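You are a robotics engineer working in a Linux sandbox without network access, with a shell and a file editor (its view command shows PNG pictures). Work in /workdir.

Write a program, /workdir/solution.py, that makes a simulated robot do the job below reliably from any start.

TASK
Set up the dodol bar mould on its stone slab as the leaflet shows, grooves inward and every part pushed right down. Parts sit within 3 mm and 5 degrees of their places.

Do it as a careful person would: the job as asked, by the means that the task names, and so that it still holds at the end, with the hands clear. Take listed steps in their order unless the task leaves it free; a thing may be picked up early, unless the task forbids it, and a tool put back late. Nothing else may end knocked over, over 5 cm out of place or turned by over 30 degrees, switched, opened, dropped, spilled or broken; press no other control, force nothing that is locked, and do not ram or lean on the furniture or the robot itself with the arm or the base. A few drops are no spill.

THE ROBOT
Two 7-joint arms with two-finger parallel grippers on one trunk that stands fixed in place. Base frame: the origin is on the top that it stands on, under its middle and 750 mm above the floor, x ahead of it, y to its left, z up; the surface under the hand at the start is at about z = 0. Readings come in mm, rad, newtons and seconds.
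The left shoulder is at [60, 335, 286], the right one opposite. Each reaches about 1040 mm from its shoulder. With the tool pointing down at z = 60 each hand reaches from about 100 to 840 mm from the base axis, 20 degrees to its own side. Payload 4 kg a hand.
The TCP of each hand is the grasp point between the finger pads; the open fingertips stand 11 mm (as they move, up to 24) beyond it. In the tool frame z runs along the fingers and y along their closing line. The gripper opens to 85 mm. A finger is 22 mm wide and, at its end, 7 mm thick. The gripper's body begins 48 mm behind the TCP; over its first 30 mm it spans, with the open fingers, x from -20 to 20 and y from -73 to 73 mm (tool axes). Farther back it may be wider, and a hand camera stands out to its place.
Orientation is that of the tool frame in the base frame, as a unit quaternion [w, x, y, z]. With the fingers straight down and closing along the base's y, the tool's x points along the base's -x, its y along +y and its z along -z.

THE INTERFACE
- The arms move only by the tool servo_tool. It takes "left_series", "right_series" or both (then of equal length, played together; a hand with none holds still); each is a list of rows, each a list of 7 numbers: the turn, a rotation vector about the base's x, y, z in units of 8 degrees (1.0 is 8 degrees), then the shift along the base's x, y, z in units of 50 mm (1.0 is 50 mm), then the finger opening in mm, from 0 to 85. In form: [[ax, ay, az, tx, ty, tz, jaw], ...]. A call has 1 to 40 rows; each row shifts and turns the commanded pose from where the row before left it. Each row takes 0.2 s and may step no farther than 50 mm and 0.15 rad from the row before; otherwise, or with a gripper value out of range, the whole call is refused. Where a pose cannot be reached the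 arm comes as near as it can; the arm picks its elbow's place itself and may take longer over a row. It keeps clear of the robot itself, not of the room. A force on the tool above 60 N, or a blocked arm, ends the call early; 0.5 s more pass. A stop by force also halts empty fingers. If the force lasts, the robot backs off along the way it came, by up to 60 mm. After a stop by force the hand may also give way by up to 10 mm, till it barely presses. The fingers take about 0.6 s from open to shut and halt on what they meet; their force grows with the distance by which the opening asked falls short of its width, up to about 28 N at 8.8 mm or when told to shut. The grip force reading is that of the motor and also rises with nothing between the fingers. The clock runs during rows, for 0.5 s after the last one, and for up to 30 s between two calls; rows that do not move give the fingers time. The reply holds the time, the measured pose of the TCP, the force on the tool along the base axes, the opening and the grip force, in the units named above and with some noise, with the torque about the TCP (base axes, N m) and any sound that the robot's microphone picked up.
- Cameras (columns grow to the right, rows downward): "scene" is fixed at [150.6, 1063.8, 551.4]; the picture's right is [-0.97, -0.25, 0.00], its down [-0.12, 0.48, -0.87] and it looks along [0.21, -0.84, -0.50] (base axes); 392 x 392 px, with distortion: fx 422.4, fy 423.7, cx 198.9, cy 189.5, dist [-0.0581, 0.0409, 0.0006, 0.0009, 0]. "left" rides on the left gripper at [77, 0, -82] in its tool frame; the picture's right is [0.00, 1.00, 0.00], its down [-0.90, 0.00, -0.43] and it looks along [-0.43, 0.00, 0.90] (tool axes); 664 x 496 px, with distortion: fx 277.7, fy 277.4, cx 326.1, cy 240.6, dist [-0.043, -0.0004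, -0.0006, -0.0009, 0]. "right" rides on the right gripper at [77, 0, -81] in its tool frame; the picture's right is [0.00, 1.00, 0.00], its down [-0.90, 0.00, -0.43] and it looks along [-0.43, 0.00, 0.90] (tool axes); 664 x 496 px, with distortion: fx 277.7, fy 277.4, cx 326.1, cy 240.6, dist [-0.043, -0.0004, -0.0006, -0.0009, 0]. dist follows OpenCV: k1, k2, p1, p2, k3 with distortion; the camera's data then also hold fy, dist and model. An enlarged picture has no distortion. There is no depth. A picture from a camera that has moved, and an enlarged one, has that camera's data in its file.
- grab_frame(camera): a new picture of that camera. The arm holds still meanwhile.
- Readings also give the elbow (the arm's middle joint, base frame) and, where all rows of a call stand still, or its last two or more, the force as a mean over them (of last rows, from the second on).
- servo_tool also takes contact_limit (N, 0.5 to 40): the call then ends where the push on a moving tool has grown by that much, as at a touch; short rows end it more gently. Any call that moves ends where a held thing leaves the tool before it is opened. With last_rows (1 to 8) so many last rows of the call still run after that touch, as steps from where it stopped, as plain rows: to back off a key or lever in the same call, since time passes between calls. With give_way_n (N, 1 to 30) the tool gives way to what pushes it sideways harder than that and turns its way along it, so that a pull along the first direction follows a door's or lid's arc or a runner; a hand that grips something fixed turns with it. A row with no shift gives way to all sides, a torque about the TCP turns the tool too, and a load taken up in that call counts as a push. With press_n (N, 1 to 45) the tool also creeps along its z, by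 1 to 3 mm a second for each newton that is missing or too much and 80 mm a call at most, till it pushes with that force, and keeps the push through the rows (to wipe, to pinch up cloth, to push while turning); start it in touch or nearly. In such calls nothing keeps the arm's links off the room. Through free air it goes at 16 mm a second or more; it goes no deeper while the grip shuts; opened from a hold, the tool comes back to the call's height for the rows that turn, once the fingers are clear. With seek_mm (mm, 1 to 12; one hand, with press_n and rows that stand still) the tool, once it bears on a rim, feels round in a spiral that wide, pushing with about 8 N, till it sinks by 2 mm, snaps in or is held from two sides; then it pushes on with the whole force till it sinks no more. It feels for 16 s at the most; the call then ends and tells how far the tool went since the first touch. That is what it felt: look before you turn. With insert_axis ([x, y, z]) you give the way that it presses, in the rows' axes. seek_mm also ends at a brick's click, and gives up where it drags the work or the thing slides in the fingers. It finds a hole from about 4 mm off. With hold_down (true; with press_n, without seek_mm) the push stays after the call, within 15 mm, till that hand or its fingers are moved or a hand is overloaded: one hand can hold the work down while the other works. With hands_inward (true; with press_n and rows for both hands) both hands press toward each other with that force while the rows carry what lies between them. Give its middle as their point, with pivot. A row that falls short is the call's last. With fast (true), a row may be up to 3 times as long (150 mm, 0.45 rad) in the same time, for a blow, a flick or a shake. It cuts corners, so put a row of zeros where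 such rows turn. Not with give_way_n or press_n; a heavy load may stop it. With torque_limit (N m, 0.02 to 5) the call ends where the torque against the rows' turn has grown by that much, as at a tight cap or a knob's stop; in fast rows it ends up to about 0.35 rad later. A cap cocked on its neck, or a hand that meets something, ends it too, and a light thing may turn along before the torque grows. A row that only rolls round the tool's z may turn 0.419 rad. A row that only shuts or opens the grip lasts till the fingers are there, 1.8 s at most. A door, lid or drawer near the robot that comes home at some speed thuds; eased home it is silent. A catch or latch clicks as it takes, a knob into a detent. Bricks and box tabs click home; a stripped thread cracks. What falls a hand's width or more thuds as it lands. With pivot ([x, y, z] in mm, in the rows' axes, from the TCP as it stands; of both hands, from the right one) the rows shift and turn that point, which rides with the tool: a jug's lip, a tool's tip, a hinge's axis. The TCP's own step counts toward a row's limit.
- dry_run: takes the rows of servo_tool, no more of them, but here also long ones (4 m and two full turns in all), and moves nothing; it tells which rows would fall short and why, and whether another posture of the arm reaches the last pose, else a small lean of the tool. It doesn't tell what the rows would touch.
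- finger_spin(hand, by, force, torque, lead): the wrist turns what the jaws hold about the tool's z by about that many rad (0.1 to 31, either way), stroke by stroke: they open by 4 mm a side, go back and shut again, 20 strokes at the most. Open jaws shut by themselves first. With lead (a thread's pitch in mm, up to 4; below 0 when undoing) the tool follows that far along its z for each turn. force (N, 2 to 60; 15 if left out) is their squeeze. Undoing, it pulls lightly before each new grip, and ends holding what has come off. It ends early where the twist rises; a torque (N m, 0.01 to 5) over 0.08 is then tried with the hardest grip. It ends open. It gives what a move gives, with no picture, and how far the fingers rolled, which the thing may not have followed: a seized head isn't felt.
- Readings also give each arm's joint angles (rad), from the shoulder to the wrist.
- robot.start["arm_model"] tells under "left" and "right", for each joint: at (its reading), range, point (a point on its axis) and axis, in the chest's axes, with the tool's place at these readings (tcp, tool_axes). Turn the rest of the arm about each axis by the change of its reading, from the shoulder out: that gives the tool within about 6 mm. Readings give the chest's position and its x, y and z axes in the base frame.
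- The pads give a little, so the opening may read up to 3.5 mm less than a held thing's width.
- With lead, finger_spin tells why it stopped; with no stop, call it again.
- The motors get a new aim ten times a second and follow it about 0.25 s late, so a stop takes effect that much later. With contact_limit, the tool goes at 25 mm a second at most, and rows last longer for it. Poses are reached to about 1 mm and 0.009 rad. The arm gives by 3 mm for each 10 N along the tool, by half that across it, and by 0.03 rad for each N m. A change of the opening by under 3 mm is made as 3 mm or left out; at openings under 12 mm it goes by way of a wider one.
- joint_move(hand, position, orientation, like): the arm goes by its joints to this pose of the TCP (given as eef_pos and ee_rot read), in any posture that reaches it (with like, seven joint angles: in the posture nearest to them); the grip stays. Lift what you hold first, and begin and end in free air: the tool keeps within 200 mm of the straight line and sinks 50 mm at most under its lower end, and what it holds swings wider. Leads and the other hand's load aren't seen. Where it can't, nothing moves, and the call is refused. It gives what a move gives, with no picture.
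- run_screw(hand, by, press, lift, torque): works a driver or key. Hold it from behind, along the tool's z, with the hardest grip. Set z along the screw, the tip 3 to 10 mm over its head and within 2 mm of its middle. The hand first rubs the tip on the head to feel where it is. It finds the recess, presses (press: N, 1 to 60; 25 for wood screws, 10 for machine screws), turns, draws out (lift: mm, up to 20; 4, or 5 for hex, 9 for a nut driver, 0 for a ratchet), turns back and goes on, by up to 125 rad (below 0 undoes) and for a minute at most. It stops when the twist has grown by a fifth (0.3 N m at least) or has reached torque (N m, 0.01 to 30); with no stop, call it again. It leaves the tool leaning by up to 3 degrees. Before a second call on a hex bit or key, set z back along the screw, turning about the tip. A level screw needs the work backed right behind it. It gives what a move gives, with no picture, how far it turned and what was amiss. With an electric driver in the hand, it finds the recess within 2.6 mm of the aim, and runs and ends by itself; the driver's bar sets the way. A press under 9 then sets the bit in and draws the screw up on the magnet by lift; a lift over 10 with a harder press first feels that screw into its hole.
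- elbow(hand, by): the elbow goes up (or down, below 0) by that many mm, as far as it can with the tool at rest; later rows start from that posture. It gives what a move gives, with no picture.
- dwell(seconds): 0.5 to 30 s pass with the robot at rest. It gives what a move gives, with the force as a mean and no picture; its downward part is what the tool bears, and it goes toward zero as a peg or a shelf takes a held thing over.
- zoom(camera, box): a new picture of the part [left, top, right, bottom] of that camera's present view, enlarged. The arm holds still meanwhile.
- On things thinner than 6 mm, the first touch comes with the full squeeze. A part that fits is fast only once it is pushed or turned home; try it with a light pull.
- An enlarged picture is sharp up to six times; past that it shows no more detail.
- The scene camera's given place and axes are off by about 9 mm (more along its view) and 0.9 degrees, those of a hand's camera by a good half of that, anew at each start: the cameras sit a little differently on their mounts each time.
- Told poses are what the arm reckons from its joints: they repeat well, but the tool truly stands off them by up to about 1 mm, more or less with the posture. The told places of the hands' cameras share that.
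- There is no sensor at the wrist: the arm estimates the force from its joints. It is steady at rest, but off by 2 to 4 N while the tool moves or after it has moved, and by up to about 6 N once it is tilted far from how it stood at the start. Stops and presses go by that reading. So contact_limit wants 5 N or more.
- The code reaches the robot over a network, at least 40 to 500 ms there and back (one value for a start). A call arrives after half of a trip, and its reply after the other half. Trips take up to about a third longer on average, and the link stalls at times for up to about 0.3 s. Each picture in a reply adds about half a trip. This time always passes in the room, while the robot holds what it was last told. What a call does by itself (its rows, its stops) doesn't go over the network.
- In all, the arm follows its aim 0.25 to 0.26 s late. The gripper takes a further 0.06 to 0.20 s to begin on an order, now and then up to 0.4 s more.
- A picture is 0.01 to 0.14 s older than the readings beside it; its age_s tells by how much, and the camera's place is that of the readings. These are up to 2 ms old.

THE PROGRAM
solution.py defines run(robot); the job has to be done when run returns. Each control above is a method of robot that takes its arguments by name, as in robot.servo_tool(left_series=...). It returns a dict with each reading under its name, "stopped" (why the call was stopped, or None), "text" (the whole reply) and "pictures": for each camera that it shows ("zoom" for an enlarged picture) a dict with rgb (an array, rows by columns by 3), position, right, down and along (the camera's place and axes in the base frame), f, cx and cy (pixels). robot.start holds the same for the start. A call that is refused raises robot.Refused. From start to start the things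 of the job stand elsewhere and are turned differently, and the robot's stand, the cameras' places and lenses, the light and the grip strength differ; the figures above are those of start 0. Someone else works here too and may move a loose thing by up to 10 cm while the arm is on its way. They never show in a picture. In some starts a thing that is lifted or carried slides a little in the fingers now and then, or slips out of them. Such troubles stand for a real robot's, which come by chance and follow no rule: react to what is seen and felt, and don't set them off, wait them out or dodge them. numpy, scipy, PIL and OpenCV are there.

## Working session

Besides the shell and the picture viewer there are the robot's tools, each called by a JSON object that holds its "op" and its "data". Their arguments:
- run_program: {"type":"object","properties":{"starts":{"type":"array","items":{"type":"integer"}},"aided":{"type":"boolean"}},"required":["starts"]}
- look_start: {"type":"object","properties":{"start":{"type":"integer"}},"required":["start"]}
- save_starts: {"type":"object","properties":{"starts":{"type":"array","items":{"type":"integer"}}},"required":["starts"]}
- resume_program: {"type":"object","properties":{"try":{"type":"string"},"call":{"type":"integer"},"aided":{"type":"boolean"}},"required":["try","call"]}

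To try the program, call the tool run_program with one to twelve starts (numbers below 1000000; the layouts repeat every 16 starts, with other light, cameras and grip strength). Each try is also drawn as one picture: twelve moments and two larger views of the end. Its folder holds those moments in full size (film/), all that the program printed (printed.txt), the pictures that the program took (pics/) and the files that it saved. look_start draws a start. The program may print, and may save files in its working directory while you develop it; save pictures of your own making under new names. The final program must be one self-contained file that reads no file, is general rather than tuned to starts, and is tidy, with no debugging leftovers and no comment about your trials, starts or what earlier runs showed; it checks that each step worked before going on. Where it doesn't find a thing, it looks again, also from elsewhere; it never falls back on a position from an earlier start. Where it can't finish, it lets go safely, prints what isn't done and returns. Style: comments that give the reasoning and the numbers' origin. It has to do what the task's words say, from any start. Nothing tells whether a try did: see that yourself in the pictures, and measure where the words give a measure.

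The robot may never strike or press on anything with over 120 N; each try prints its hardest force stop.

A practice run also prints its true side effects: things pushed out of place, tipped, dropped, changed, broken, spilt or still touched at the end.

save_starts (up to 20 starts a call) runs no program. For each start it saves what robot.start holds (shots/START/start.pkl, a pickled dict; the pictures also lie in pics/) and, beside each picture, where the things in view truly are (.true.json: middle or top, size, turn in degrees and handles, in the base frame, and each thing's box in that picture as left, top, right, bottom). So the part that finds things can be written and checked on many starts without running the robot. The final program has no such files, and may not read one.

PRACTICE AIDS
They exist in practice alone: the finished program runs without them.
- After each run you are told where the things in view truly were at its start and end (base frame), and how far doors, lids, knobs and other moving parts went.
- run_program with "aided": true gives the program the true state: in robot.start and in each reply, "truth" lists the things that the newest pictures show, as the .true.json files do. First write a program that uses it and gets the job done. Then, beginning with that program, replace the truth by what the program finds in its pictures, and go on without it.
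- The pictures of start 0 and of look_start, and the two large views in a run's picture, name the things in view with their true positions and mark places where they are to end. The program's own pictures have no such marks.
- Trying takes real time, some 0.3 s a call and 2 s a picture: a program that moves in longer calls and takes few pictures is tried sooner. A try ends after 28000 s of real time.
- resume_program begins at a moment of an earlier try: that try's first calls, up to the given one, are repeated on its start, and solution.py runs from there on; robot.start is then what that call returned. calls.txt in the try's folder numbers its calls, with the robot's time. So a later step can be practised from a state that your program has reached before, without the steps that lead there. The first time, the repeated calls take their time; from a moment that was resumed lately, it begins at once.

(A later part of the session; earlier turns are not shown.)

```bash
cd /workdir && cat src/60_arm.py src/70_bench.py
```

```text
# ---------------------------------------------------------------------------
# One arm: its readings, its postures and its plain moves.
# ---------------------------------------------------------------------------
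class Failed(Exception):
    """A step didn't work; the job goes on another way, or ends."""


DOWN = turn(Y, 180)  # fingers straight down, the camera on the side toward the robot
WIDE_OPEN = 85.0


def camera_pose(picture):
    axes = np.c_[picture["right"], picture["down"], picture["along"]]
    return pose(picture["position"], Rotation.from_matrix(axes).as_matrix())


class Arm:
    def __init__(self, robot, name, listeners):
        self.robot, self.name, self.listeners = robot, name, listeners
        self.side = 1 if name == "left" else -1
        start = robot.start
        self.chain = Chain(start["arm_model"][name], pose(start["chest position"], np.array(start["chest axes"]).T))
        # The base is a round column of 46 mm radius; four crossed boxes come near enough to that.
        self.column = Boxes.join(Boxes.spanning((-47, 47, -20, 20, 0, self.chain.shoulder[2] + 50))
                                 .moved(shift(*self.chain.shoulder[:2]) @ turn(Z, a)) for a in (0, 45, 90, 135))
        # Withdrawn, the upper arm stands upright on that column.
        self.mast = self.column + Boxes(self.chain.shoulder + 220 * Z, (68, 68, 220))
        # told is where the arm says that the tool is; hand is that, as corrected by the last fit.
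        self.told, self.hand, self.bias = np.eye(4), Node(np.eye(4)), np.zeros(3)
        self.held, self.width = None, 0
        self.read(start)
        self.aim, self.jaw = self.told, WIDE_OPEN
        self.picture = start["pictures"][name]
        self.told_mount = inverse(self.told) @ camera_pose(self.picture)
        self.told_mount[1, 3] = 0  # the camera is told to sit midway between the fingers
        self.mount, self.table = Node(self.told_mount), None

    def read(self, reply):
        w, *xyz = reply[f"{self.name}_ee_rot"]
        self.reading = np.array(reply[f"{self.name}_eef_pos"])
        self.stands_at(pose(self.reading + self.bias, Rotation.from_quat([*xyz, w]).as_matrix()))
        self.q = np.array(reply[f"{self.name}_joint angles"])
        self.opening = reply[f"{self.name}_gripper_width"]
        self.t, self.cpu = reply["t"], time.process_time()  # dev
        self.force = np.array(reply[f"{self.name}_contact_force"])

    def read_picture(self, picture):
        """The camera's told place is finer than the readings, which are off by a steady bias of up to 1 mm."""
        told = camera_pose(picture) @ inverse(self.told_mount)
        change = told[:3, 3] - self.reading - self.bias
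        self.bias, self.aim = self.bias + change, shift(*change) @ self.aim
        self.stands_at(told)

    def stands_at(self, told):
        """Each new place gets a node of its own, since earlier pictures hang on the earlier nodes."""
        distance, angle = apart(self.told, told)
        if distance > 0.25 or angle > 0.15:  # more than the readings' noise
            near = distance < 100 and angle < 10  # the arm's error changes only slowly with its posture
            self.hand = Node(self.hand.local @ inverse(self.told) @ told if near else told)
            self.told = told
            if self.held:
                self.held.parent = self.hand

    def tool(self):
        return self.hand.local

    def call(self, control, **arguments):
        """Send one call; returns why it was stopped, if it was."""
        try:
            reply = getattr(self.robot, control)(**arguments)
        except self.robot.Refused as refusal:
            raise Failed(f"{control} was refused: {refusal}") from None
        for arm in self.listeners:
            arm.read(reply)
        self.text = reply["text"]  # dev
        if reply["stopped"]: note("   stopped:", self.name, control, reply["stopped"])  # dev
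        return reply["stopped"]

    def postures(self, T):
        """The postures that reach T clear of the joints' stops, those with the elbow highest first."""
        for swivel in (0, 0.3, -0.3, 0.6, -0.6, 0.9, -0.9):
            for q in self.chain.postures(T, swivel):
                if self.chain.slack(q).min() > 0.04 and abs(q[4]) < 2:  # beyond 2 rad the wrist is turned over
                    yield q

    def links(self, q):
        shoulder, elbow, wrist = self.chain.forward(q)[1]
        return Boxes.bar(shoulder, elbow, 48, 55) + Boxes.bar(elbow, wrist, 46, 46)

    def load(self):
        """The hand and what it holds, in the tool frame."""
        boxes = hand_boxes(round(self.opening))
        return boxes + self.held.shape.solid.moved(self.held.local) if self.held else boxes

    def body(self, q=None):
        """The arm with its load, as it stands or in the posture q."""
        if q is None:
            return self.links(self.q) + self.load().moved(self.tool())
        return self.links(q) + self.load().moved(self.chain.forward(q)[0])

    def bows(self, q):
        """Whether the way by the joints to the posture q bows out from the tool's straight way there."""
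        A, M, B = (self.chain.forward(p)[0] for p in np.linspace(self.q, q, 3))
        distance, angle = apart(M, A @ from_vector(to_vector(inverse(A) @ B) / 2))
        return distance > 20 or angle > 2.5

    def swing(self, T, q, halvings=4):
        """Go by the joints to T, in the posture q.

        With a load the robot chooses ways of its own, so it gets legs too straight to leave it a choice.
        A leg that it refuses is halved as well.
        """
        if not (halvings and self.held and self.bows(q)):
            *xyz, w = Rotation.from_matrix(T[:3, :3]).as_quat().tolist()
            expected = self.t + time.process_time() - self.cpu + 1.05 + 2.88 * np.abs(q - self.q).max(); q0 = self.q  # dev
            try:
                stopped = self.call("joint_move", hand=self.name, position=(T[:3, 3] - self.bias).tolist(),
                                    orientation=[w, *xyz], like=q.tolist())
            except Failed:
                note("   refused", self.name, self.q, q, show(self.tool()), show(T))  # dev
                if not halvings:
                    raise
            else:
                self.aim = self.told if stopped else T
                if np.abs(q - self.q).max() > 0.25: note("   posture differs", self.name, q - self.q)  # dev
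                if self.t - expected > 1.5: note("   slow", self.name, bool(self.held), self.t - expected, q0, q)  # dev
                if stopped:
                    raise Failed(f"the {self.name} arm was stopped on its way: {stopped}")
                return
        midway = (self.q + q) / 2
        self.swing(self.chain.forward(midway)[0], midway, halvings - 1)
        self.swing(T, q, halvings - 1)

    def slide(self, *goals, pace=40.0, jaw=None, **options):
        """Go in straight lines through the goals, pace mm a row. Returns why it was stopped, if it was."""
        self.jaw = self.jaw if jaw is None else float(jaw)
        rows, correction = [], self.told @ inverse(self.tool())
        for goal in goals:
            goal = correction @ goal
            step = goal[:3, 3] - self.aim[:3, 3]
            spin = Rotation.from_matrix(goal[:3, :3] @ self.aim[:3, :3].T).as_rotvec()
            count = int(np.ceil(max(length(step) / pace, length(spin) / 0.1, 0.1)))
            rows += [[*(spin / np.radians(8) / count).tolist(), *(step / 50 / count).tolist(), self.jaw]] * count
            self.aim = goal
        return self.servo(rows, **options)

    def servo(self, rows, **options):
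        stopped = self.call("servo_tool", **{f"{self.name}_series": rows}, **options)
        if stopped or "press_n" in options:
            self.aim = self.told
        return stopped

    def stay(self, rows=1, **options):
        return self.servo([[0, 0, 0, 0, 0, 0, self.jaw]] * rows, **options)

    def grip(self, jaw):
        self.jaw = float(jaw)
        return self.stay()

    def open_wide(self):
        """Wide open, the fingers hide the least of the picture."""
        if self.jaw != WIDE_OPEN:
            self.grip(WIDE_OPEN)

    def grips(self):
        """Whether the shut fingers rest on something as wide as what they should hold."""
        return abs(self.opening - self.width) < min(4, 0.7 * self.width)


# ---------------------------------------------------------------------------
# The bench: where everything is, how to get about, and how to look again.
# ---------------------------------------------------------------------------
def looking_down(x, y, z, yaw, lean=0):
    """A tool pose; at yaw 180 the camera is on the far side, and lean swings the fingers away from it."""
    return shift(x, y, z) @ turn(Z, yaw) @ turn(Y, -lean) @ DOWN


def spots_in(low, high, count):
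    return DICE.uniform(low, high, (count, 3))


class Bench:
    SLAB_DOUBT = (1.5, 1.5, 0.02, 0.005, 0.005, 0.5)  # once it is measured, the slab can only slide on the table

    def __init__(self, robot):
        self.robot, self.arms = robot, []
        self.arms += [Arm(robot, name, self.arms) for name in ("left", "right")]
        self.things, self.walls, self.slab, self.surveyed = [], Boxes(), None, False
        self.span = (-330, 330)  # the stretch of y that is known to be table

    def other(self, arm):
        return self.arms[arm is self.arms[0]]

    def loose(self, kind=None):
        return [t for t in self.things if t.kind in PARTS and t.parent is None and kind in (None, t.kind)]

    def placed(self, kind=None):
        return [t for t in self.things if self.slab and t.parent is self.slab and kind in (None, t.kind)]

    def but(self, *things):
        return [t for t in self.things if t not in things]

    def free_slots(self, kind):
        return [slot for slot in SLOTS[kind] if not any(part.slot is slot for part in self.placed(kind))]

    def admit(self, part):
        """Count a part as placed if it sits in a free slot: the task's 3 mm and 5 degrees, less a margin."""
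        for slot, symmetry in itertools.product(self.free_slots(part.kind), SYMMETRIES[part.kind]):
            distance, angle = apart(self.slab.local @ slot, part.world() @ symmetry)
            if distance < 2.5 and angle < 4:
                part.hang_on(self.slab)
                part.local, part.slot = part.local @ symmetry, slot
                return True
        return False

    # Getting about ---------------------------------------------------------
    def obstacles(self, *ignored):
        """All that stands still, except the arms' own columns."""
        held = [arm.held for arm in self.arms]
        return TABLE + STAND + self.walls + Boxes.join(t.solid() for t in self.but(*held, *ignored))

    def columns(self):
        return Boxes.join(arm.column for arm in self.arms)

    def posture(self, arm, T, obstacles):
        """The best posture for T whose links keep clear of the obstacles, or None."""
        obstacles += self.other(arm).column
        return next((q for q in arm.postures(T) if arm.links(q).gap(obstacles, 15) > 12), None)

    @staticmethod
    def between(arm, a, b):
        """Postures on the way from a to b, as joint_move takes it, about 25 mm apart."""
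        steps = int(apart(*(arm.chain.forward(q)[0] for q in (a, b)))[0] / 25 + np.abs(a - b).max() / 0.15) + 2
        return np.linspace(a, b, steps + 1)[1:-1]

    def clear_way(self, arm, stops, obstacles):
        """Whether the arm gets from each posture to the next with 25 mm to spare, or with what the two leave."""
        load, solid = arm.load(), obstacles + self.columns()
        for a, b in zip(stops, stops[1:]):
            ends = [arm.chain.forward(q)[0] for q in (a, b)]
            need = min(25, *(0.7 * load.moved(T).gap(solid, 40) for T in ends))
            line = np.linspace(ends[0][:3, 3], ends[1][:3, 3], 20)
            for q in self.between(arm, a, b):
                T = arm.chain.forward(q)[0]
                # joint_move takes no way that dips by 50 mm or strays 200 mm from the straight line.
                if (T[2, 3] < line[:, 2].min() - 40 or length(line - T[:3, 3]).min() > 180
                        or load.moved(T).gap(solid, 25) < need or arm.links(q).gap(obstacles, 8) < 8):
                    return False
        return True

    def route(self, arm, goal, obstacles):
        """Stops (pose, posture) on the way to goal: direct if that is clear, else higher or in shorter legs."""
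        here, last = arm.tool(), self.posture(arm, goal, obstacles)
        load, solid = arm.load(), obstacles + self.columns()
        if last is None or load.moved(goal).gap(solid) < 3:
            return None
        middle = arm.chain.forward((arm.q + last) / 2)[0]
        middle[:3, 3] = (here[:3, 3] + goal[:3, 3]) / 2
        inward = middle.copy()
        inward[0, 3] = 340  # midway between the robot and the leaflet
        detours = [[], [middle], [raised(middle, 80)], [raised(inward, 80)], [raised(inward, 200)]]
        out, into = (T @ shift(z=-90) for T in (here, goal))  # straight back along the fingers
        detours += [[out], [into], [out, into]]
        for height in (80, 180):
            detours += [[raised(T, height) for T in via] for via in ([here], [goal], [here, goal], [here, inward, goal])]
        for place, yaw in zip(spots_in((-120, -200, 50), (150, 200, 300), 30), itertools.cycle((0, 180, 90, -90))):
            detours += [[shift(*place) @ inward], [looking_down(*(inward[:3, 3] + place), yaw)]]
        for via in detours:
            postures = [self.posture(arm, T, obstacles) for T in via] + [last]
            if (all(q is not None for q in postures) and all(load.moved(T).gap(solid, 20) > 15 for T in via)
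                    and self.clear_way(arm, [arm.q, *postures], obstacles)):
                return list(zip([*via, goal], postures))
        return None

    def way(self, arm, goal):
        """A route past the other arm as that stands now."""
        return self.route(arm, goal, self.obstacles() + self.other(arm).body().grown(8))

    def follow(self, arm, stops):
        for T, q in stops:
            arm.swing(T, q)

    def travel(self, arm, goal):
        """Move through free air; the other arm withdraws if it is in the way."""
        stops = self.way(arm, goal)
        if stops is None:
            wanted = self.route(arm, goal, self.obstacles() + self.other(arm).mast)
            if wanted:
                postures = [arm.q] + [q for _, q in wanted]
                swept = [q for a, b in zip(postures, postures[1:]) for q in (*self.between(arm, a, b)[::3], b)]
                self.withdraw(self.other(arm), Boxes.join(arm.body(q) for q in swept))
                stops = self.way(arm, goal)
        if stops is None:
            raise Failed(f"the {arm.name} arm has no clear way to {goal[:3, 3].round()}")
        self.follow(arm, stops)

    def berths(self, arm, busy):
        """Poses on an arm's own side, above the leaflet's height and well away from the busy boxes."""
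        beside = max(250, arm.side * (self.slab.local[1, 3] if self.slab else 0) + 330)
        for z, out, x in itertools.product((340, 450), (0, 130, 260), (380, 480, 280, 160)):
            T = looking_down(x, arm.side * (beside + out), z, 180)
            q = self.posture(arm, T, self.obstacles() + busy.grown(10))
            if q is not None and arm.load().moved(T).gap(busy + self.obstacles()) > 45:
                yield T

    def withdraw(self, arm, busy=Boxes(), may_wait=True):
        """Take an arm to a berth; if the other arm hems it in, that one goes first."""
        for T in itertools.islice(self.berths(arm, busy), 2 if may_wait else 8):
            stops = [] if max(apart(arm.tool(), T)) < 5 else self.way(arm, T)
            if stops is not None:
                return self.follow(arm, stops)
        if not may_wait:
            raise Failed(f"the {arm.name} arm can't withdraw")
        self.withdraw(self.other(arm), may_wait=False)
        return self.withdraw(arm, busy, may_wait=False)

    # Looking ---------------------------------------------------------------
    def photo(self, arm, focus=None):
        """A picture from a hand's camera, enlarged on the focus points if there are any."""
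        robot = STAND + self.columns()
        for each in self.arms:
            body = finger_boxes(each.opening) + PALM if each is arm else hand_boxes(each.opening, 0)
            robot += body.grown(2).moved(each.tool())
        robot += self.other(arm).links(self.other(arm).q)
        box = None if focus is None else self.frame(arm, focus)
        if box:
            picture = self.robot.zoom(camera=arm.name, box=box)["pictures"]["zoom"]
        else:
            picture = self.robot.grab_frame(camera=arm.name)["pictures"][arm.name]
        arm.read_picture(picture)
        view = View(picture, arm.hand, arm.mount, robot)
        view.table = None if box else table_tints(view, self.span)
        view.table = arm.table = arm.table if view.table is None else view.table
        view.arm = arm
        SHOTS.append(None); view.number = len(SHOTS)  # dev
        return view

    @staticmethod
    def frame(arm, points):
        """The part of a camera's picture that holds the points, or None if that is most of it."""
        picture = arm.picture
        p = carry(inverse(arm.tool() @ arm.mount.local), points)
        pixels = p[:, :2] / np.maximum(p[:, 2:], 20) * picture["f"] + [picture["cx"], picture["cy"]]
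        size = np.array(picture["rgb"].shape[1::-1])
        low, high = np.clip(pixels.min(0) - 10, 0, size), np.clip(pixels.max(0) + 10, 0, size)
        half = size / 2 * max(((high - low) / size).max(), 1 / 5)  # sharp up to six times
        if half[0] > 0.4 * size[0]:
            return None
        middle = np.clip((low + high) / 2, half, size - half)
        return np.r_[middle - half, middle + half].round().astype(int).tolist()

    @staticmethod
    def stations(views):
        """The doubts of the places that the pictures were taken from: the tool stands up to 1 mm off its told pose."""
        return {view.station: (0.5, 0.5, 0.5, 0.06, 0.06, 0.06) for view in views}

    def look_from(self, arm, poses):
        """A picture from each of the poses that the arm can get to."""
        views = []
        for T in poses:
            try:
                self.travel(arm, T)
            except Failed as failure:
                note("   no view:", failure)  # dev
                continue
            views.append(self.photo(arm))
        return views

    def survey(self):
        """Find the slab, calibrate the cameras on it, and find the wall. Returns the pictures."""
        # The hand that is farther on the other's side goes first. 380 mm is well above the leaflet.
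        arms = sorted(self.arms, key=lambda arm: arm.side * arm.tool()[1, 3])
        views = []
        for x, y, lean in ((400, 200, 0), (300, 330, 0), (450, 150, 10)):
            for arm in arms:
                views += self.look_from(arm, [looking_down(x, arm.side * y, 380, 180, lean)])
            self.slab = self.rough_slab(views)
            if self.slab:
                break
        else:
            raise Failed("the slab is nowhere to be seen")
        self.things = [self.slab]
        self.span = self.slab.local[1, 3] + np.array([-500, 500])
        views += self.look_all_over()
        self.calibrate(views)
        self.find_wall(views)
        self.surveyed = True
        return views

    def take_stock(self):
        """Find everything anew, since anything may have been moved or have fallen."""
        views = self.look_all_over() if self.surveyed else self.survey()
        self.check_built(views)
        # A part is likely where it was, or in or just above a place, where it is too hidden to show by its colour.
        likely = self.loose() + [Thing(kind, self.slab.local @ slot) for kind in reversed(SLOTS)
                                 for slot in self.free_slots(kind)]
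        self.find_furniture(views)
        self.confirm(likely, views)
        self.find_parts(views)
        for arm in self.arms:
            if self.missing():
                views = views + self.look_into_corners(arm)
                self.find_parts(views)
        fit(views, self.things, {**{t: (2, 2, 2, 2, 2, 2) for t in self.loose()}, self.slab: self.SLAB_DOUBT,
                                 **self.stations(views),
                                 **{arm.mount: (1, 1, 1, 0.2, 0.2, 0.2) for arm in self.arms}}, (1.5, 1))
        dump("stock", views, self.things)  # dev
        for part in self.loose():
            self.admit(part)

    def look_all_over(self):
        """Each hand takes five pictures of its side of the table and three of the slab."""
        for arm in self.arms:
            self.withdraw(arm)
        return [view for arm in self.arms for view in self.look_beside(arm) + self.look_at_slab(arm)]

    def look_at_slab(self, arm):
        """Three pictures from around the slab; the arm then withdraws."""
        above = [looking_down(*self.slab.local[:3, 3], yaw, lean) @ shift(-45, 0, -210)
                 for yaw, lean in ((180 - arm.side * 100, 0), (180, 15), (180 + arm.side * 100, 15))]
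        views = self.look_from(arm, above)
        self.withdraw(arm)
        return views

    def missing(self):
        return [kind for kind, count in PARTS.items() if sum(t.kind == kind for t in self.things) < count]

    def check_built(self, views):
        """Find the slab again, and forget the placed parts that the pictures don't show in their places."""
        slab = self.slab
        if best_fit(views, slab, {slab: self.SLAB_DOUBT}, (4, 2, 1), self.but(slab), enough=0.7) < 0.55:
            moved = find("slab", views, [], spots_in((150, -600, SLAB_TOP), (600, 600, SLAB_TOP), 3000))
            if moved is None:
                raise Failed("the slab is nowhere to be seen")
            slab.local = min((moved.local @ turn(Z, a) for a in (0, 180)), key=lambda T: apart(T, slab.local)[1])
        fit(views, [slab, *self.placed()], {slab: self.SLAB_DOUBT, **self.stations(views)}, (2, 1.5, 1), self.things)
        for part in self.placed():
            part.local, seeing = part.slot, nearest_views(views, part.world()[:3, 3], 6)
            share = best_fit(seeing, part, {part: (0.7, 0.7, 1, 1, 0.5, 0.5)}, (2, 1), self.but(part), tries=3, enough=0.75)
            note("placed", part.kind, share, six(inverse(part.slot) @ part.local))  # dev
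            part.hang_on(None)
            if share < 0.55 or not self.admit(part):
                self.things.remove(part)

    def look_into_corners(self, arm):
        """Pictures of the table's back, far end and front on the arm's side, which the first ones hardly show."""
        y = self.slab.local[1, 3]
        views = self.look_from(arm, [looking_down(x, y + arm.side * aside, 330, yaw, lean) for x, aside, yaw, lean in (
            (330, 100, 180, 25), (400, 100, 0, 10), (430, 300, 0, 15), (400, 430, arm.side * 90, 20),
            (330, 430, 180 - arm.side * 30, 25), (330, 250, 180, 25))])
        self.withdraw(arm)
        return views

    def look_beside(self, arm):
        """Five pictures of the arm's side of the slab, where the parts boards lie."""
        y = self.slab.local[1, 3] + arm.side * 310
        return self.look_from(arm, [looking_down(x, y + aside, 330, yaw, lean) for x, aside, yaw, lean in (
            (480, -30, 90, 8), (290, -30, 90, 8), (330, 0, 180, 15), (290, 30, -90, 8), (480, 30, -90, 8))])

    @staticmethod
    def rough_slab(views):
        """The slab by its colour alone, since the cameras aren't calibrated yet."""
        views = [v for v in views if v.table is not None]
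        search = Search("slab", views, [])
        seeds = search.seeds(spots_in((150, -600, SLAB_TOP), (600, 600, SLAB_TOP), 3000)) if views else []
        if len(seeds) < 20:
            return None
        T = search.best(seeds)
        return Thing("slab", T) if search.score(T[None])[0] > 0.3 * 260 * 170 else None

    def calibrate(self, views):
        """The cameras sit up to 15 mm and 0.7 degrees off their told places. The slab's edges show by how much."""
        for arm in self.arms:
            own = [v for v in views if v.arm is arm]
            free = {self.slab: (6, 6, 0.5, 0.1, 0.1, 2), arm.mount: (4, 4, 8, 0.5, 0.5, 0.5)}
            share = best_fit(own, self.slab, free, (8, 5, 3, 1.5), tries=20, enough=0.95)
            note("calibrated", arm.name, share, (arm.mount.local - arm.told_mount)[:3, 3], show(self.slab.local))  # dev
            if share < 0.6:
                raise Failed(f"the {arm.name} camera's pictures of the slab don't agree")
        fit(views, [self.slab], {self.slab: (2, 2, 0.5, 0.1, 0.1, 1),
                                 **{arm.mount: (3, 3, 3, 0.3, 0.3, 0.3) for arm in self.arms}}, (2, 1))

    def all_spots(self):
        """Where parts may be: all over the table within reach, up to the top of the finished mould."""
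        y = self.slab.local[1, 3]
        spots = spots_in((0, y - 650, 0), (700, y + 650, 90), 150000)
        return spots[~self.walls.grown(20).hold(spots)]

    def find_wall(self, views):
        """The wall on the right, where the table's colour gives way to its grey."""
        y = self.slab.local[1, 3]
        for view in views:
            view.colours = view.colours or colour_maps(view)
        for edge in np.arange(y - 250, y - 900, -10):
            line = np.c_[np.arange(100, 600, 20), np.full(25, edge), np.zeros(25)]
            votes = np.concatenate([v.sample(v.colours["wall"].astype(np.float32), pixels[None])[0][v.inside(pixels)]
                                    for v in views for pixels in [v.project(line)[0]]])
            if len(votes) > 10 and votes.mean() > 0:  # its dark foot begins about 30 mm sooner
                self.walls += Boxes.spanning((-400, 1000, edge - 300, edge + 30, 0, 1500))
                break

    def find_furniture(self, views):
        """The leaflet and the two parts boards. The leaflet is in the arms' way, so it is never forgotten."""
        leaflets = [t for t in self.things if t.kind == "leaflet"]
        self.things, spots = [self.slab, *self.placed()], self.all_spots()[:10000]
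        leaflet = find("leaflet", views, self.things, spots[spots[:, 0] > 420])
        if leaflet and not leaflets:  # the back wall stands behind its prop
            self.walls += Boxes.spanning((leaflet.local[0, 3] + 200, 1200, -1200, 1200, 0, 1500))
        self.things += [leaflet] if leaflet else leaflets
        for _ in range(2):
            tray = find("tray", views, self.things, spots[spots[:, 0] < 520])
            if tray:
                stands = [Thing(kind, turn(Z, angle), tray) for kind in ("rests", "fins") for angle in (0, 180)]
                self.things += [tray, max(stands, key=lambda s: support(views, s, self.things, 0.6)[0])]
        note("furniture", [(t.kind, show(t.world())) for t in self.things if t.kind not in PARTS], self.walls.centres + self.walls.halves * [-1, 1, 0])  # dev

    def confirm(self, guesses, views):
        """Add the parts that the pictures show at or near the guesses."""
        for guess in guesses:
            seeing = nearest_views(views, guess.local[:3, 3], 8)
            share, part = settle(guess, seeing, self.things, (2, 1, 4, 2, 2, 1), rounds=2)
            if share > 0.5: note("likely", guess.kind, share, show(part.local))  # dev
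            if share > 0.78 and guess.kind in self.missing():
                self.things.append(part)

    def find_parts(self, views):
        """Add the parts that are missing, as far as the pictures show them."""
        spots = self.all_spots()
        for kind, count in PARTS.items():
            while sum(t.kind == kind for t in self.things) < count:
                part = find(kind, views, self.things, spots)
                if part is None:
                    break
                self.things.append(part)
                note("found", kind, show(part.local), support(nearest_views(views, part.local[:3, 3], 8), part, self.things))  # dev
```

```bash
cd /workdir && cat src/80_plan.py
```

```text
# ---------------------------------------------------------------------------
# Planning: how to hold a part, how to pass it on, and where to watch it from.
# ---------------------------------------------------------------------------
# tool: the tool's pose in the part's frame. placing: whether the part can go into the mould held like this.
Grasp = collections.namedtuple("Grasp", "tool width cost placing")
Pick = collections.namedtuple("Pick", "cost arm part grasp opening")
Setting = collections.namedtuple("Setting", "cost slot symmetry opening")
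Handover = collections.namedtuple("Handover", "giver_pose grasp")


def grasp_family(frame, width, offsets, tips, placing):
    """Grasps that come down the frame's z and close along its y, with the fingertips at one of the heights."""
    for x, (depth, tip), pitch, yaw in itertools.product(offsets, enumerate(tips), (0, 15, -15, 30, -30, 45, -45), (0, 180)):
        lowest = tip + 11 * abs(np.sin(np.radians(pitch)))  # the corner of a finger that is 22 mm wide
        tool = frame @ shift(x, 0, lowest) @ turn(Y, pitch) @ turn(Z, yaw) @ DOWN @ shift(z=-fingertip(width))
        # Off its middle a part's weight twists it in the fingers, and a leaning hand pushes it askew.
        yield Grasp(tool, width, abs(x) / 20 + abs(pitch) / 10 + 1.5 * depth, placing)


def flat_grasps(part):
    """Grasps across the height of a rail or board that lies on its side: square to it, or upright where it leans."""
    up, half = part.world()[2, :3], part.shape.half
    lean = np.degrees(np.arctan2(-up[1], up[2]))
    square = 90 * np.sign(lean)
    if part.kind == "clip" or abs(lean - square) > 40:
        return []
    grasps = []
    for angle in (square, lean) if abs(lean - square) > 3 else (square,):
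        corners = Boxes(np.zeros(3), half).corners()[0] @ turn(X, angle)[:3, :3]
        tips = corners[:, 2].min() + half[1] * np.array([0.4, 1.0])
        grasps += grasp_family(turn(X, angle), round(np.ptp(corners[:, 1])), half[0] * np.linspace(-0.9, 0.9, 9), tips, False)
    return grasps


GRASPS = {
    "rail": [*grasp_family(np.eye(4), 20, range(-100, 101, 20), (-6, 4), True)],
    "end board": [*grasp_family(np.eye(4), 12, range(-36, 37, 12), (-4, 6), True)],
    "divider": [*grasp_family(np.eye(4), 4, range(-36, 37, 12), (0, 10), True)],
    # A clip goes in by its grip. Fallen over, it is lifted by the strip, between the grip and a peg.
    "clip": [*grasp_family(np.eye(4), 12, (0, 8, -8), (3,), True),
             *(g for a in (90, -90) for g in grasp_family(shift(z=-3) @ turn(X, a), 4, (37, -37), (-5.5, 0), False)),
             *grasp_family(turn(X, 180), 15.6, (37, -37), (-6,), False)],
}


def openings(width):
    """A roomy and a tight opening for a width. Under 12 mm the fingers would swing wider on their way."""
    return width + 16, max(width + 6, 13)


def levelled(T):
    """An upright part's pose without a slight roll, which the pictures tell poorly and the fingers undo anyway."""
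    roll = (np.degrees(np.arctan2(T[2, 1], T[2, 2])) + 90) % 180 - 90
    return T @ turn(X, -roll) if abs(roll) < 12 and abs(T[2, 0]) < 0.7 else T


def all_grasps(kind):
    return [grasp._replace(tool=symmetry @ grasp.tool) for symmetry in SYMMETRIES[kind] for grasp in GRASPS[kind]]


def steep(T):
    """Whether a tool points down, give or take 50 degrees."""
    return T[2, 2] < -0.64


def by_cost(candidates, judge):
    """The plans that judge makes of the candidates, cheapest first. Each begins with a cost; judge only adds to it."""
    plans = []
    for candidate in sorted(candidates, key=lambda c: c[0]):
        while plans and plans[0].cost <= candidate[0]:
            yield plans.pop(0)
        plan = judge(*candidate)
        if plan:
            plans = sorted([*plans, plan], key=lambda p: p.cost)
    yield from plans


class Planner(Bench):
    STAND_OFF = 100.0  # from here a hand's camera sees all of the part that it is about to take
    HOVER = 35.0       # a carried part arrives this far above its entry
    mishaps = 0        # since the last part was gained

    def seat(self, slot):
        """A slot's pose as the rails truly stand, for they have half a millimetre of play on their pins."""
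        rails = sorted(self.placed("rail"), key=lambda rail: rail.slot[1, 3])
        if len(rails) == 2:
            a, b = (carry(rail.local @ inverse(rail.slot), [slot[0, 3], rail.slot[1, 3], RAIL_HEIGHT]) for rail in rails)
            slot = shift(*(a + b)[:2] / 2, slot[2, 3]) @ turn(Z, heading(b - a))
        return self.slab.local @ slot

    def reaches(self, arm, poses, obstacles):
        """Whether the arm can take its hand through the poses without turning the wrist round on the way."""
        postures = [self.posture(arm, T, obstacles) for T in poses]
        return all(q is not None for q in postures) and np.ptp(postures, axis=0).max() < 1

    @staticmethod
    def room(T, opening, obstacles, back=0):
        """The least clearance, up to 10 mm, of the hand at T and on its way there from so far back."""
        return min(hand_boxes(opening).moved(T @ shift(z=-b)).gap(obstacles, 10) for b in {0, back / 4, back / 2, back})

    def setting(self, arm, part, in_hand):
        """The best way for an arm to put in a part that it holds like this, or None."""
        kind, other = part.kind, self.other(arm)
        obstacles = self.obstacles(part) + other.mast
        in_the_way = Boxes.join(t.solid() for t in self.loose() if t is not part)
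        width = 2 * np.abs(in_hand[1, :3]) @ (SHAPES[kind].half if kind != "clip" else [0, 6, 17])

        def judge(cost, slot, symmetry, T):
            hover = raised(T, ENTRY[kind] + self.HOVER)
            if (part.shape.solid.moved(self.seat(slot)).gap(in_the_way) < 1
                    or not self.reaches(arm, [T, hover, T @ shift(z=-70)], obstacles)):
                return None
            for extra, opening in enumerate(openings(round(width))):
                if min(self.room(T, opening, obstacles, 70), self.room(hover, opening, obstacles)) > 2.5:
                    return Setting(cost + extra, slot, symmetry, opening)
            return None

        candidates = []
        for slot, symmetry in itertools.product(self.free_slots(kind), SYMMETRIES[kind]):
            T = self.seat(slot) @ inverse(in_hand @ symmetry)
            if steep(T) and abs(T[2, 1]) < 0.2:
                # The far slot first, so that the hand need not reach over what it has built.
                candidates.append((-0.005 * length(T[:3, 3] - arm.chain.shoulder) + 0.3 * T[0, 0], slot, symmetry, T))
        return next(by_cost(candidates, judge), None)

    def picks(self, parts, placing):
        """The ways to take one of the parts, best first; with placing, only by grasps that suit the mould."""
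        around = {(arm, part): self.obstacles(part) + self.other(arm).mast for arm in self.arms for part in parts}

        def judge(cost, arm, part, grasp, T):
            obstacles = around[arm, part]
            if not self.reaches(arm, [T, T @ shift(z=-self.STAND_OFF), raised(T, 110)], obstacles):
                return None
            obstacles += arm.column
            if min(self.room(raised(T, height), grasp.width, obstacles) for height in (0, 50, 100)) < 0.3:
                return None
            obstacles += part.shape.solid.moved(levelled(part.world()))
            gap, opening = max((min(self.room(T, opening, obstacles, self.STAND_OFF), 5), opening)
                               for opening in openings(grasp.width))
            return Pick(cost + 1.2 * (5 - gap), arm, part, grasp, opening) if gap > 0.5 else None

        candidates = []
        for part in parts:
            P = levelled(part.world())
            on_slab = P[2, 3] > SLAB_TOP and self.slab.solid().gap(part.solid()) < 45  # it is in the others' way
            for arm, grasp in itertools.product(self.arms, all_grasps(part.kind) + flat_grasps(part)):
                T = P @ grasp.tool
                if steep(T) and (grasp.placing or not placing):
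                    across = max(0, arm.side * (self.slab.local[1, 3] - P[1, 3]))  # on the other arm's side
                    cost = grasp.cost + 3 * (1 + T[2, 2]) + min(across / 50, 5) + 0.2 * T[0, 0] - 20 * on_slab
                    cost += max(0, self.mishaps - 1) * DICE.random()  # what fails again and again is tried otherwise
                    candidates.append((cost, arm, part, grasp, T))
        return by_cost(candidates, judge)

    def needed(self, arm, T):
        """The room that an arm takes up while it goes in to T along its fingers and lifts from there."""
        poses = [T, T @ shift(z=-self.STAND_OFF), raised(T, 110)]
        postures = [self.posture(arm, T, self.obstacles() + self.other(arm).mast) for T in poses]
        return Boxes.join(arm.body(q) for q in postures if q is not None)

    def plan_fetch(self, kind):
        """The pick for the next part: one that leads straight to the mould if there is any, else by a handover."""
        for direct in (True, False):
            for plan in itertools.islice(self.picks(self.loose(kind), direct), 150 if direct else 25):
                arm, part, grasp = plan.arm, plan.part, plan.grasp
                goes_on = (self.setting(arm, part, inverse(grasp.tool)) if direct
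                           else self.handover(arm, part, grasp.tool, grasp.width))
                busy = self.needed(arm, levelled(part.world()) @ grasp.tool)
                if goes_on and next(self.berths(self.other(arm), busy), None) is not None:
                    return plan
        return None

    def plan_drag(self, part):
        """An arm, its pose with the shut fingers on top of a part, and the shift that takes the part into the open."""
        P, obstacles = part.world(), self.obstacles(part)

        def merit(way):
            lifted = [part.solid().moved(shift(*way * share, 3)) for share in (0.3, 0.6, 1)]
            room = sum(boxes.gap(self.standing(part), 25) for boxes in lifted)
            homeward = unit(np.array([350, self.slab.local[1, 3]]) - P[:2, 3]) @ way  # away from the table's edges
            return room + 0.1 * homeward + 10 * DICE.random()

        ways = [60 * unit((turn(Z, heading(P[:3, 0]) + angle))[:2, 0]) for angle in range(0, 360, 45)]
        arms = sorted(self.arms, key=lambda arm: -arm.side * (P[1, 3] - self.slab.local[1, 3]))
        for way, along, lean, arm, yaw in itertools.product(sorted(ways, key=merit, reverse=True), (0, 0.6, -0.6),
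                                                            (0, 25, -25), arms, range(0, 360, 45)):
            plumb = carry(P, along * part.shape.half[0] * X) + np.arange(60, -60, -1.0)[:, None] * Z
            top = plumb[part.solid().hold(plumb).argmax()]
            T = looking_down(*top, yaw, lean) @ shift(z=-fingertip(0))
            path = [raised(T, self.STAND_OFF), raised(T, 3), shift(*way / 2, 3) @ T, shift(*way, 3) @ T]
            if (all(self.room(at, 0, obstacles + self.columns()) > 0.5 for at in path)
                    and self.reaches(arm, path, obstacles + self.other(arm).mast)):
                return arm, T, way
        raise Failed(f"no hand can get at the {part.kind}")

    def standing(self, part):
        """All that a part could meet as it slides over the table and the boards."""
        return STAND + self.walls + self.columns() + Boxes.join(t.solid() for t in self.but(part) if t.kind != "tray")

    def handover(self, giver, part, held_by, width):
        """Where the giver, whose tool has the pose held_by on the part, offers it and how the other hand takes it."""
        taker = self.other(giver)
        giving = Boxes.join(hand_boxes(opening).moved(held_by @ shift(z=-back))
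                            for opening, back in ((round(width), 0), (round(width) + 16, 0), (round(width) + 16, 35)))
        for grasp in sorted(all_grasps(part.kind), key=lambda g: g.cost):
            if (grasp.placing and grasp.tool[:3, 2] @ held_by[:3, 2] < 0.3
                    and self.room(grasp.tool, grasp.width + 20, giving, 80) > 6
                    and self.room(grasp.tool, grasp.width + 20, part.shape.solid) > 1
                    and self.setting(taker, part, inverse(grasp.tool))):
                T = self.meeting(giver, part, held_by, grasp.tool)
                if T is not None:
                    return Handover(T, grasp)
        return None

    def meeting(self, giver, part, held_by, taken_by):
        """The giver's pose for a handover: the hands lean toward each other, each from its own side."""
        taker, obstacles = self.other(giver), self.obstacles(part)
        across = unit(held_by[:3, 2] - taken_by[:3, 2]) * -giver.side
        down = held_by[:3, 2] + taken_by[:3, 2] + 0.01 * held_by[:3, 0]
        up = -unit(down - (down @ across) * across)
        upright = pose(axes=np.array([cross(across, up), across, up]))
        middle = carry(upright, (held_by[:3, 3] + taken_by[:3, 3]) / 2)
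        for yaw, x, y, z in itertools.product((0, 25, -25, 50, -50), (350, 420), (0, 100, -100), (190, 280)):
            P = shift(x, y, z) @ turn(Z, yaw) @ shift(*-middle) @ upright
            A, B = P @ held_by, P @ taken_by
            if all(self.reaches(arm, [T, T @ shift(z=-90)], obstacles) and self.room(T, WIDE_OPEN, obstacles, 90) >= 10
                   for arm, T in ((giver, A), (taker, B))) and part.shape.solid.moved(P).gap(obstacles) > 30:
                if giver.links(self.posture(giver, A, obstacles)).gap(taker.links(self.posture(taker, B, obstacles))) > 40:
                    return A
        return None

    def posts(self, watcher, P, half, hiding, busy):
        """Tool poses from which the watcher sees a part of this half size at P, most nearly from its side first."""
        obstacles, corners = self.obstacles() + busy, carry(P, Boxes(np.zeros(3), half).corners()[0])
        candidates = []
        for azimuth, elevation, distance, lift in itertools.product(range(0, 360, 15), (25, 35, 48), (280, 340, 410), (8, -8, 24)):
            out = (turn(Z, azimuth) @ turn(Y, -elevation))[:3, 0]
            cost = 3 * (out @ P[:3, 0]) ** 2 - 0.7 * watcher.side * out[1] + abs(elevation - 33) / 30 + distance / 200
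            # The camera looks 25 degrees off the fingers; lift raises the part clear of them in the picture.
            candidates.append((cost + 0.3 * (lift != 8), azimuth - 180, 90 - elevation - 25 + lift, P[:3, 3] + distance * out))
        for _, yaw, lean, eye in sorted(candidates, key=lambda c: c[0]):
            T = looking_down(0, 0, 0, yaw, lean)
            T[:3, 3] = eye - carry(T, watcher.mount.local[:3, 3])
            if (hand_boxes(WIDE_OPEN).moved(T).gap(obstacles + self.columns(), 30) > 22
                    and (hiding + finger_boxes(WIDE_OPEN).moved(T)).hides(corners, eye).sum() <= 2
                    and self.posture(watcher, T, obstacles) is not None):
                yield T

    def free_places(self, part):
        """Poses for a part on the bare table, lying on the face that is lowest now, the nearest first."""
        P = part.world()
        k = np.abs(P[2, :3]).argmax()
        tilt = cross(P[:3, k] * np.sign(P[2, k]), Z)
        P = pose(P[:3, 3], rodrigues(unit(tilt) * np.arcsin(length(tilt))) @ P[:3, :3])
        others, trays = self.standing(part), Boxes.join(t.solid() for t in self.things if t.kind == "tray")
        places = itertools.product(range(160, 500, 30), np.arange(*self.span, 30), (0, 90))
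        for x, y, yaw in sorted(places, key=lambda p: length(p[:2] - P[:2, 3]) + p[2]):
            T = shift(x, y) @ turn(Z, yaw) @ pose(axes=P[:3, :3])
            T = raised(T, -part.shape.solid.moved(T).corners()[..., 2].min())
            feet = part.shape.solid.moved(T).corners().reshape(-1, 3) * [1, 1, 0] + TRAY_TOP / 2 * Z
            if trays.hold(feet).all():
                T = raised(T, TRAY_TOP)
            if part.shape.solid.moved(T).gap(others) > 25 and part.shape.solid.moved(T).gap(trays) > -2:
                yield T
```

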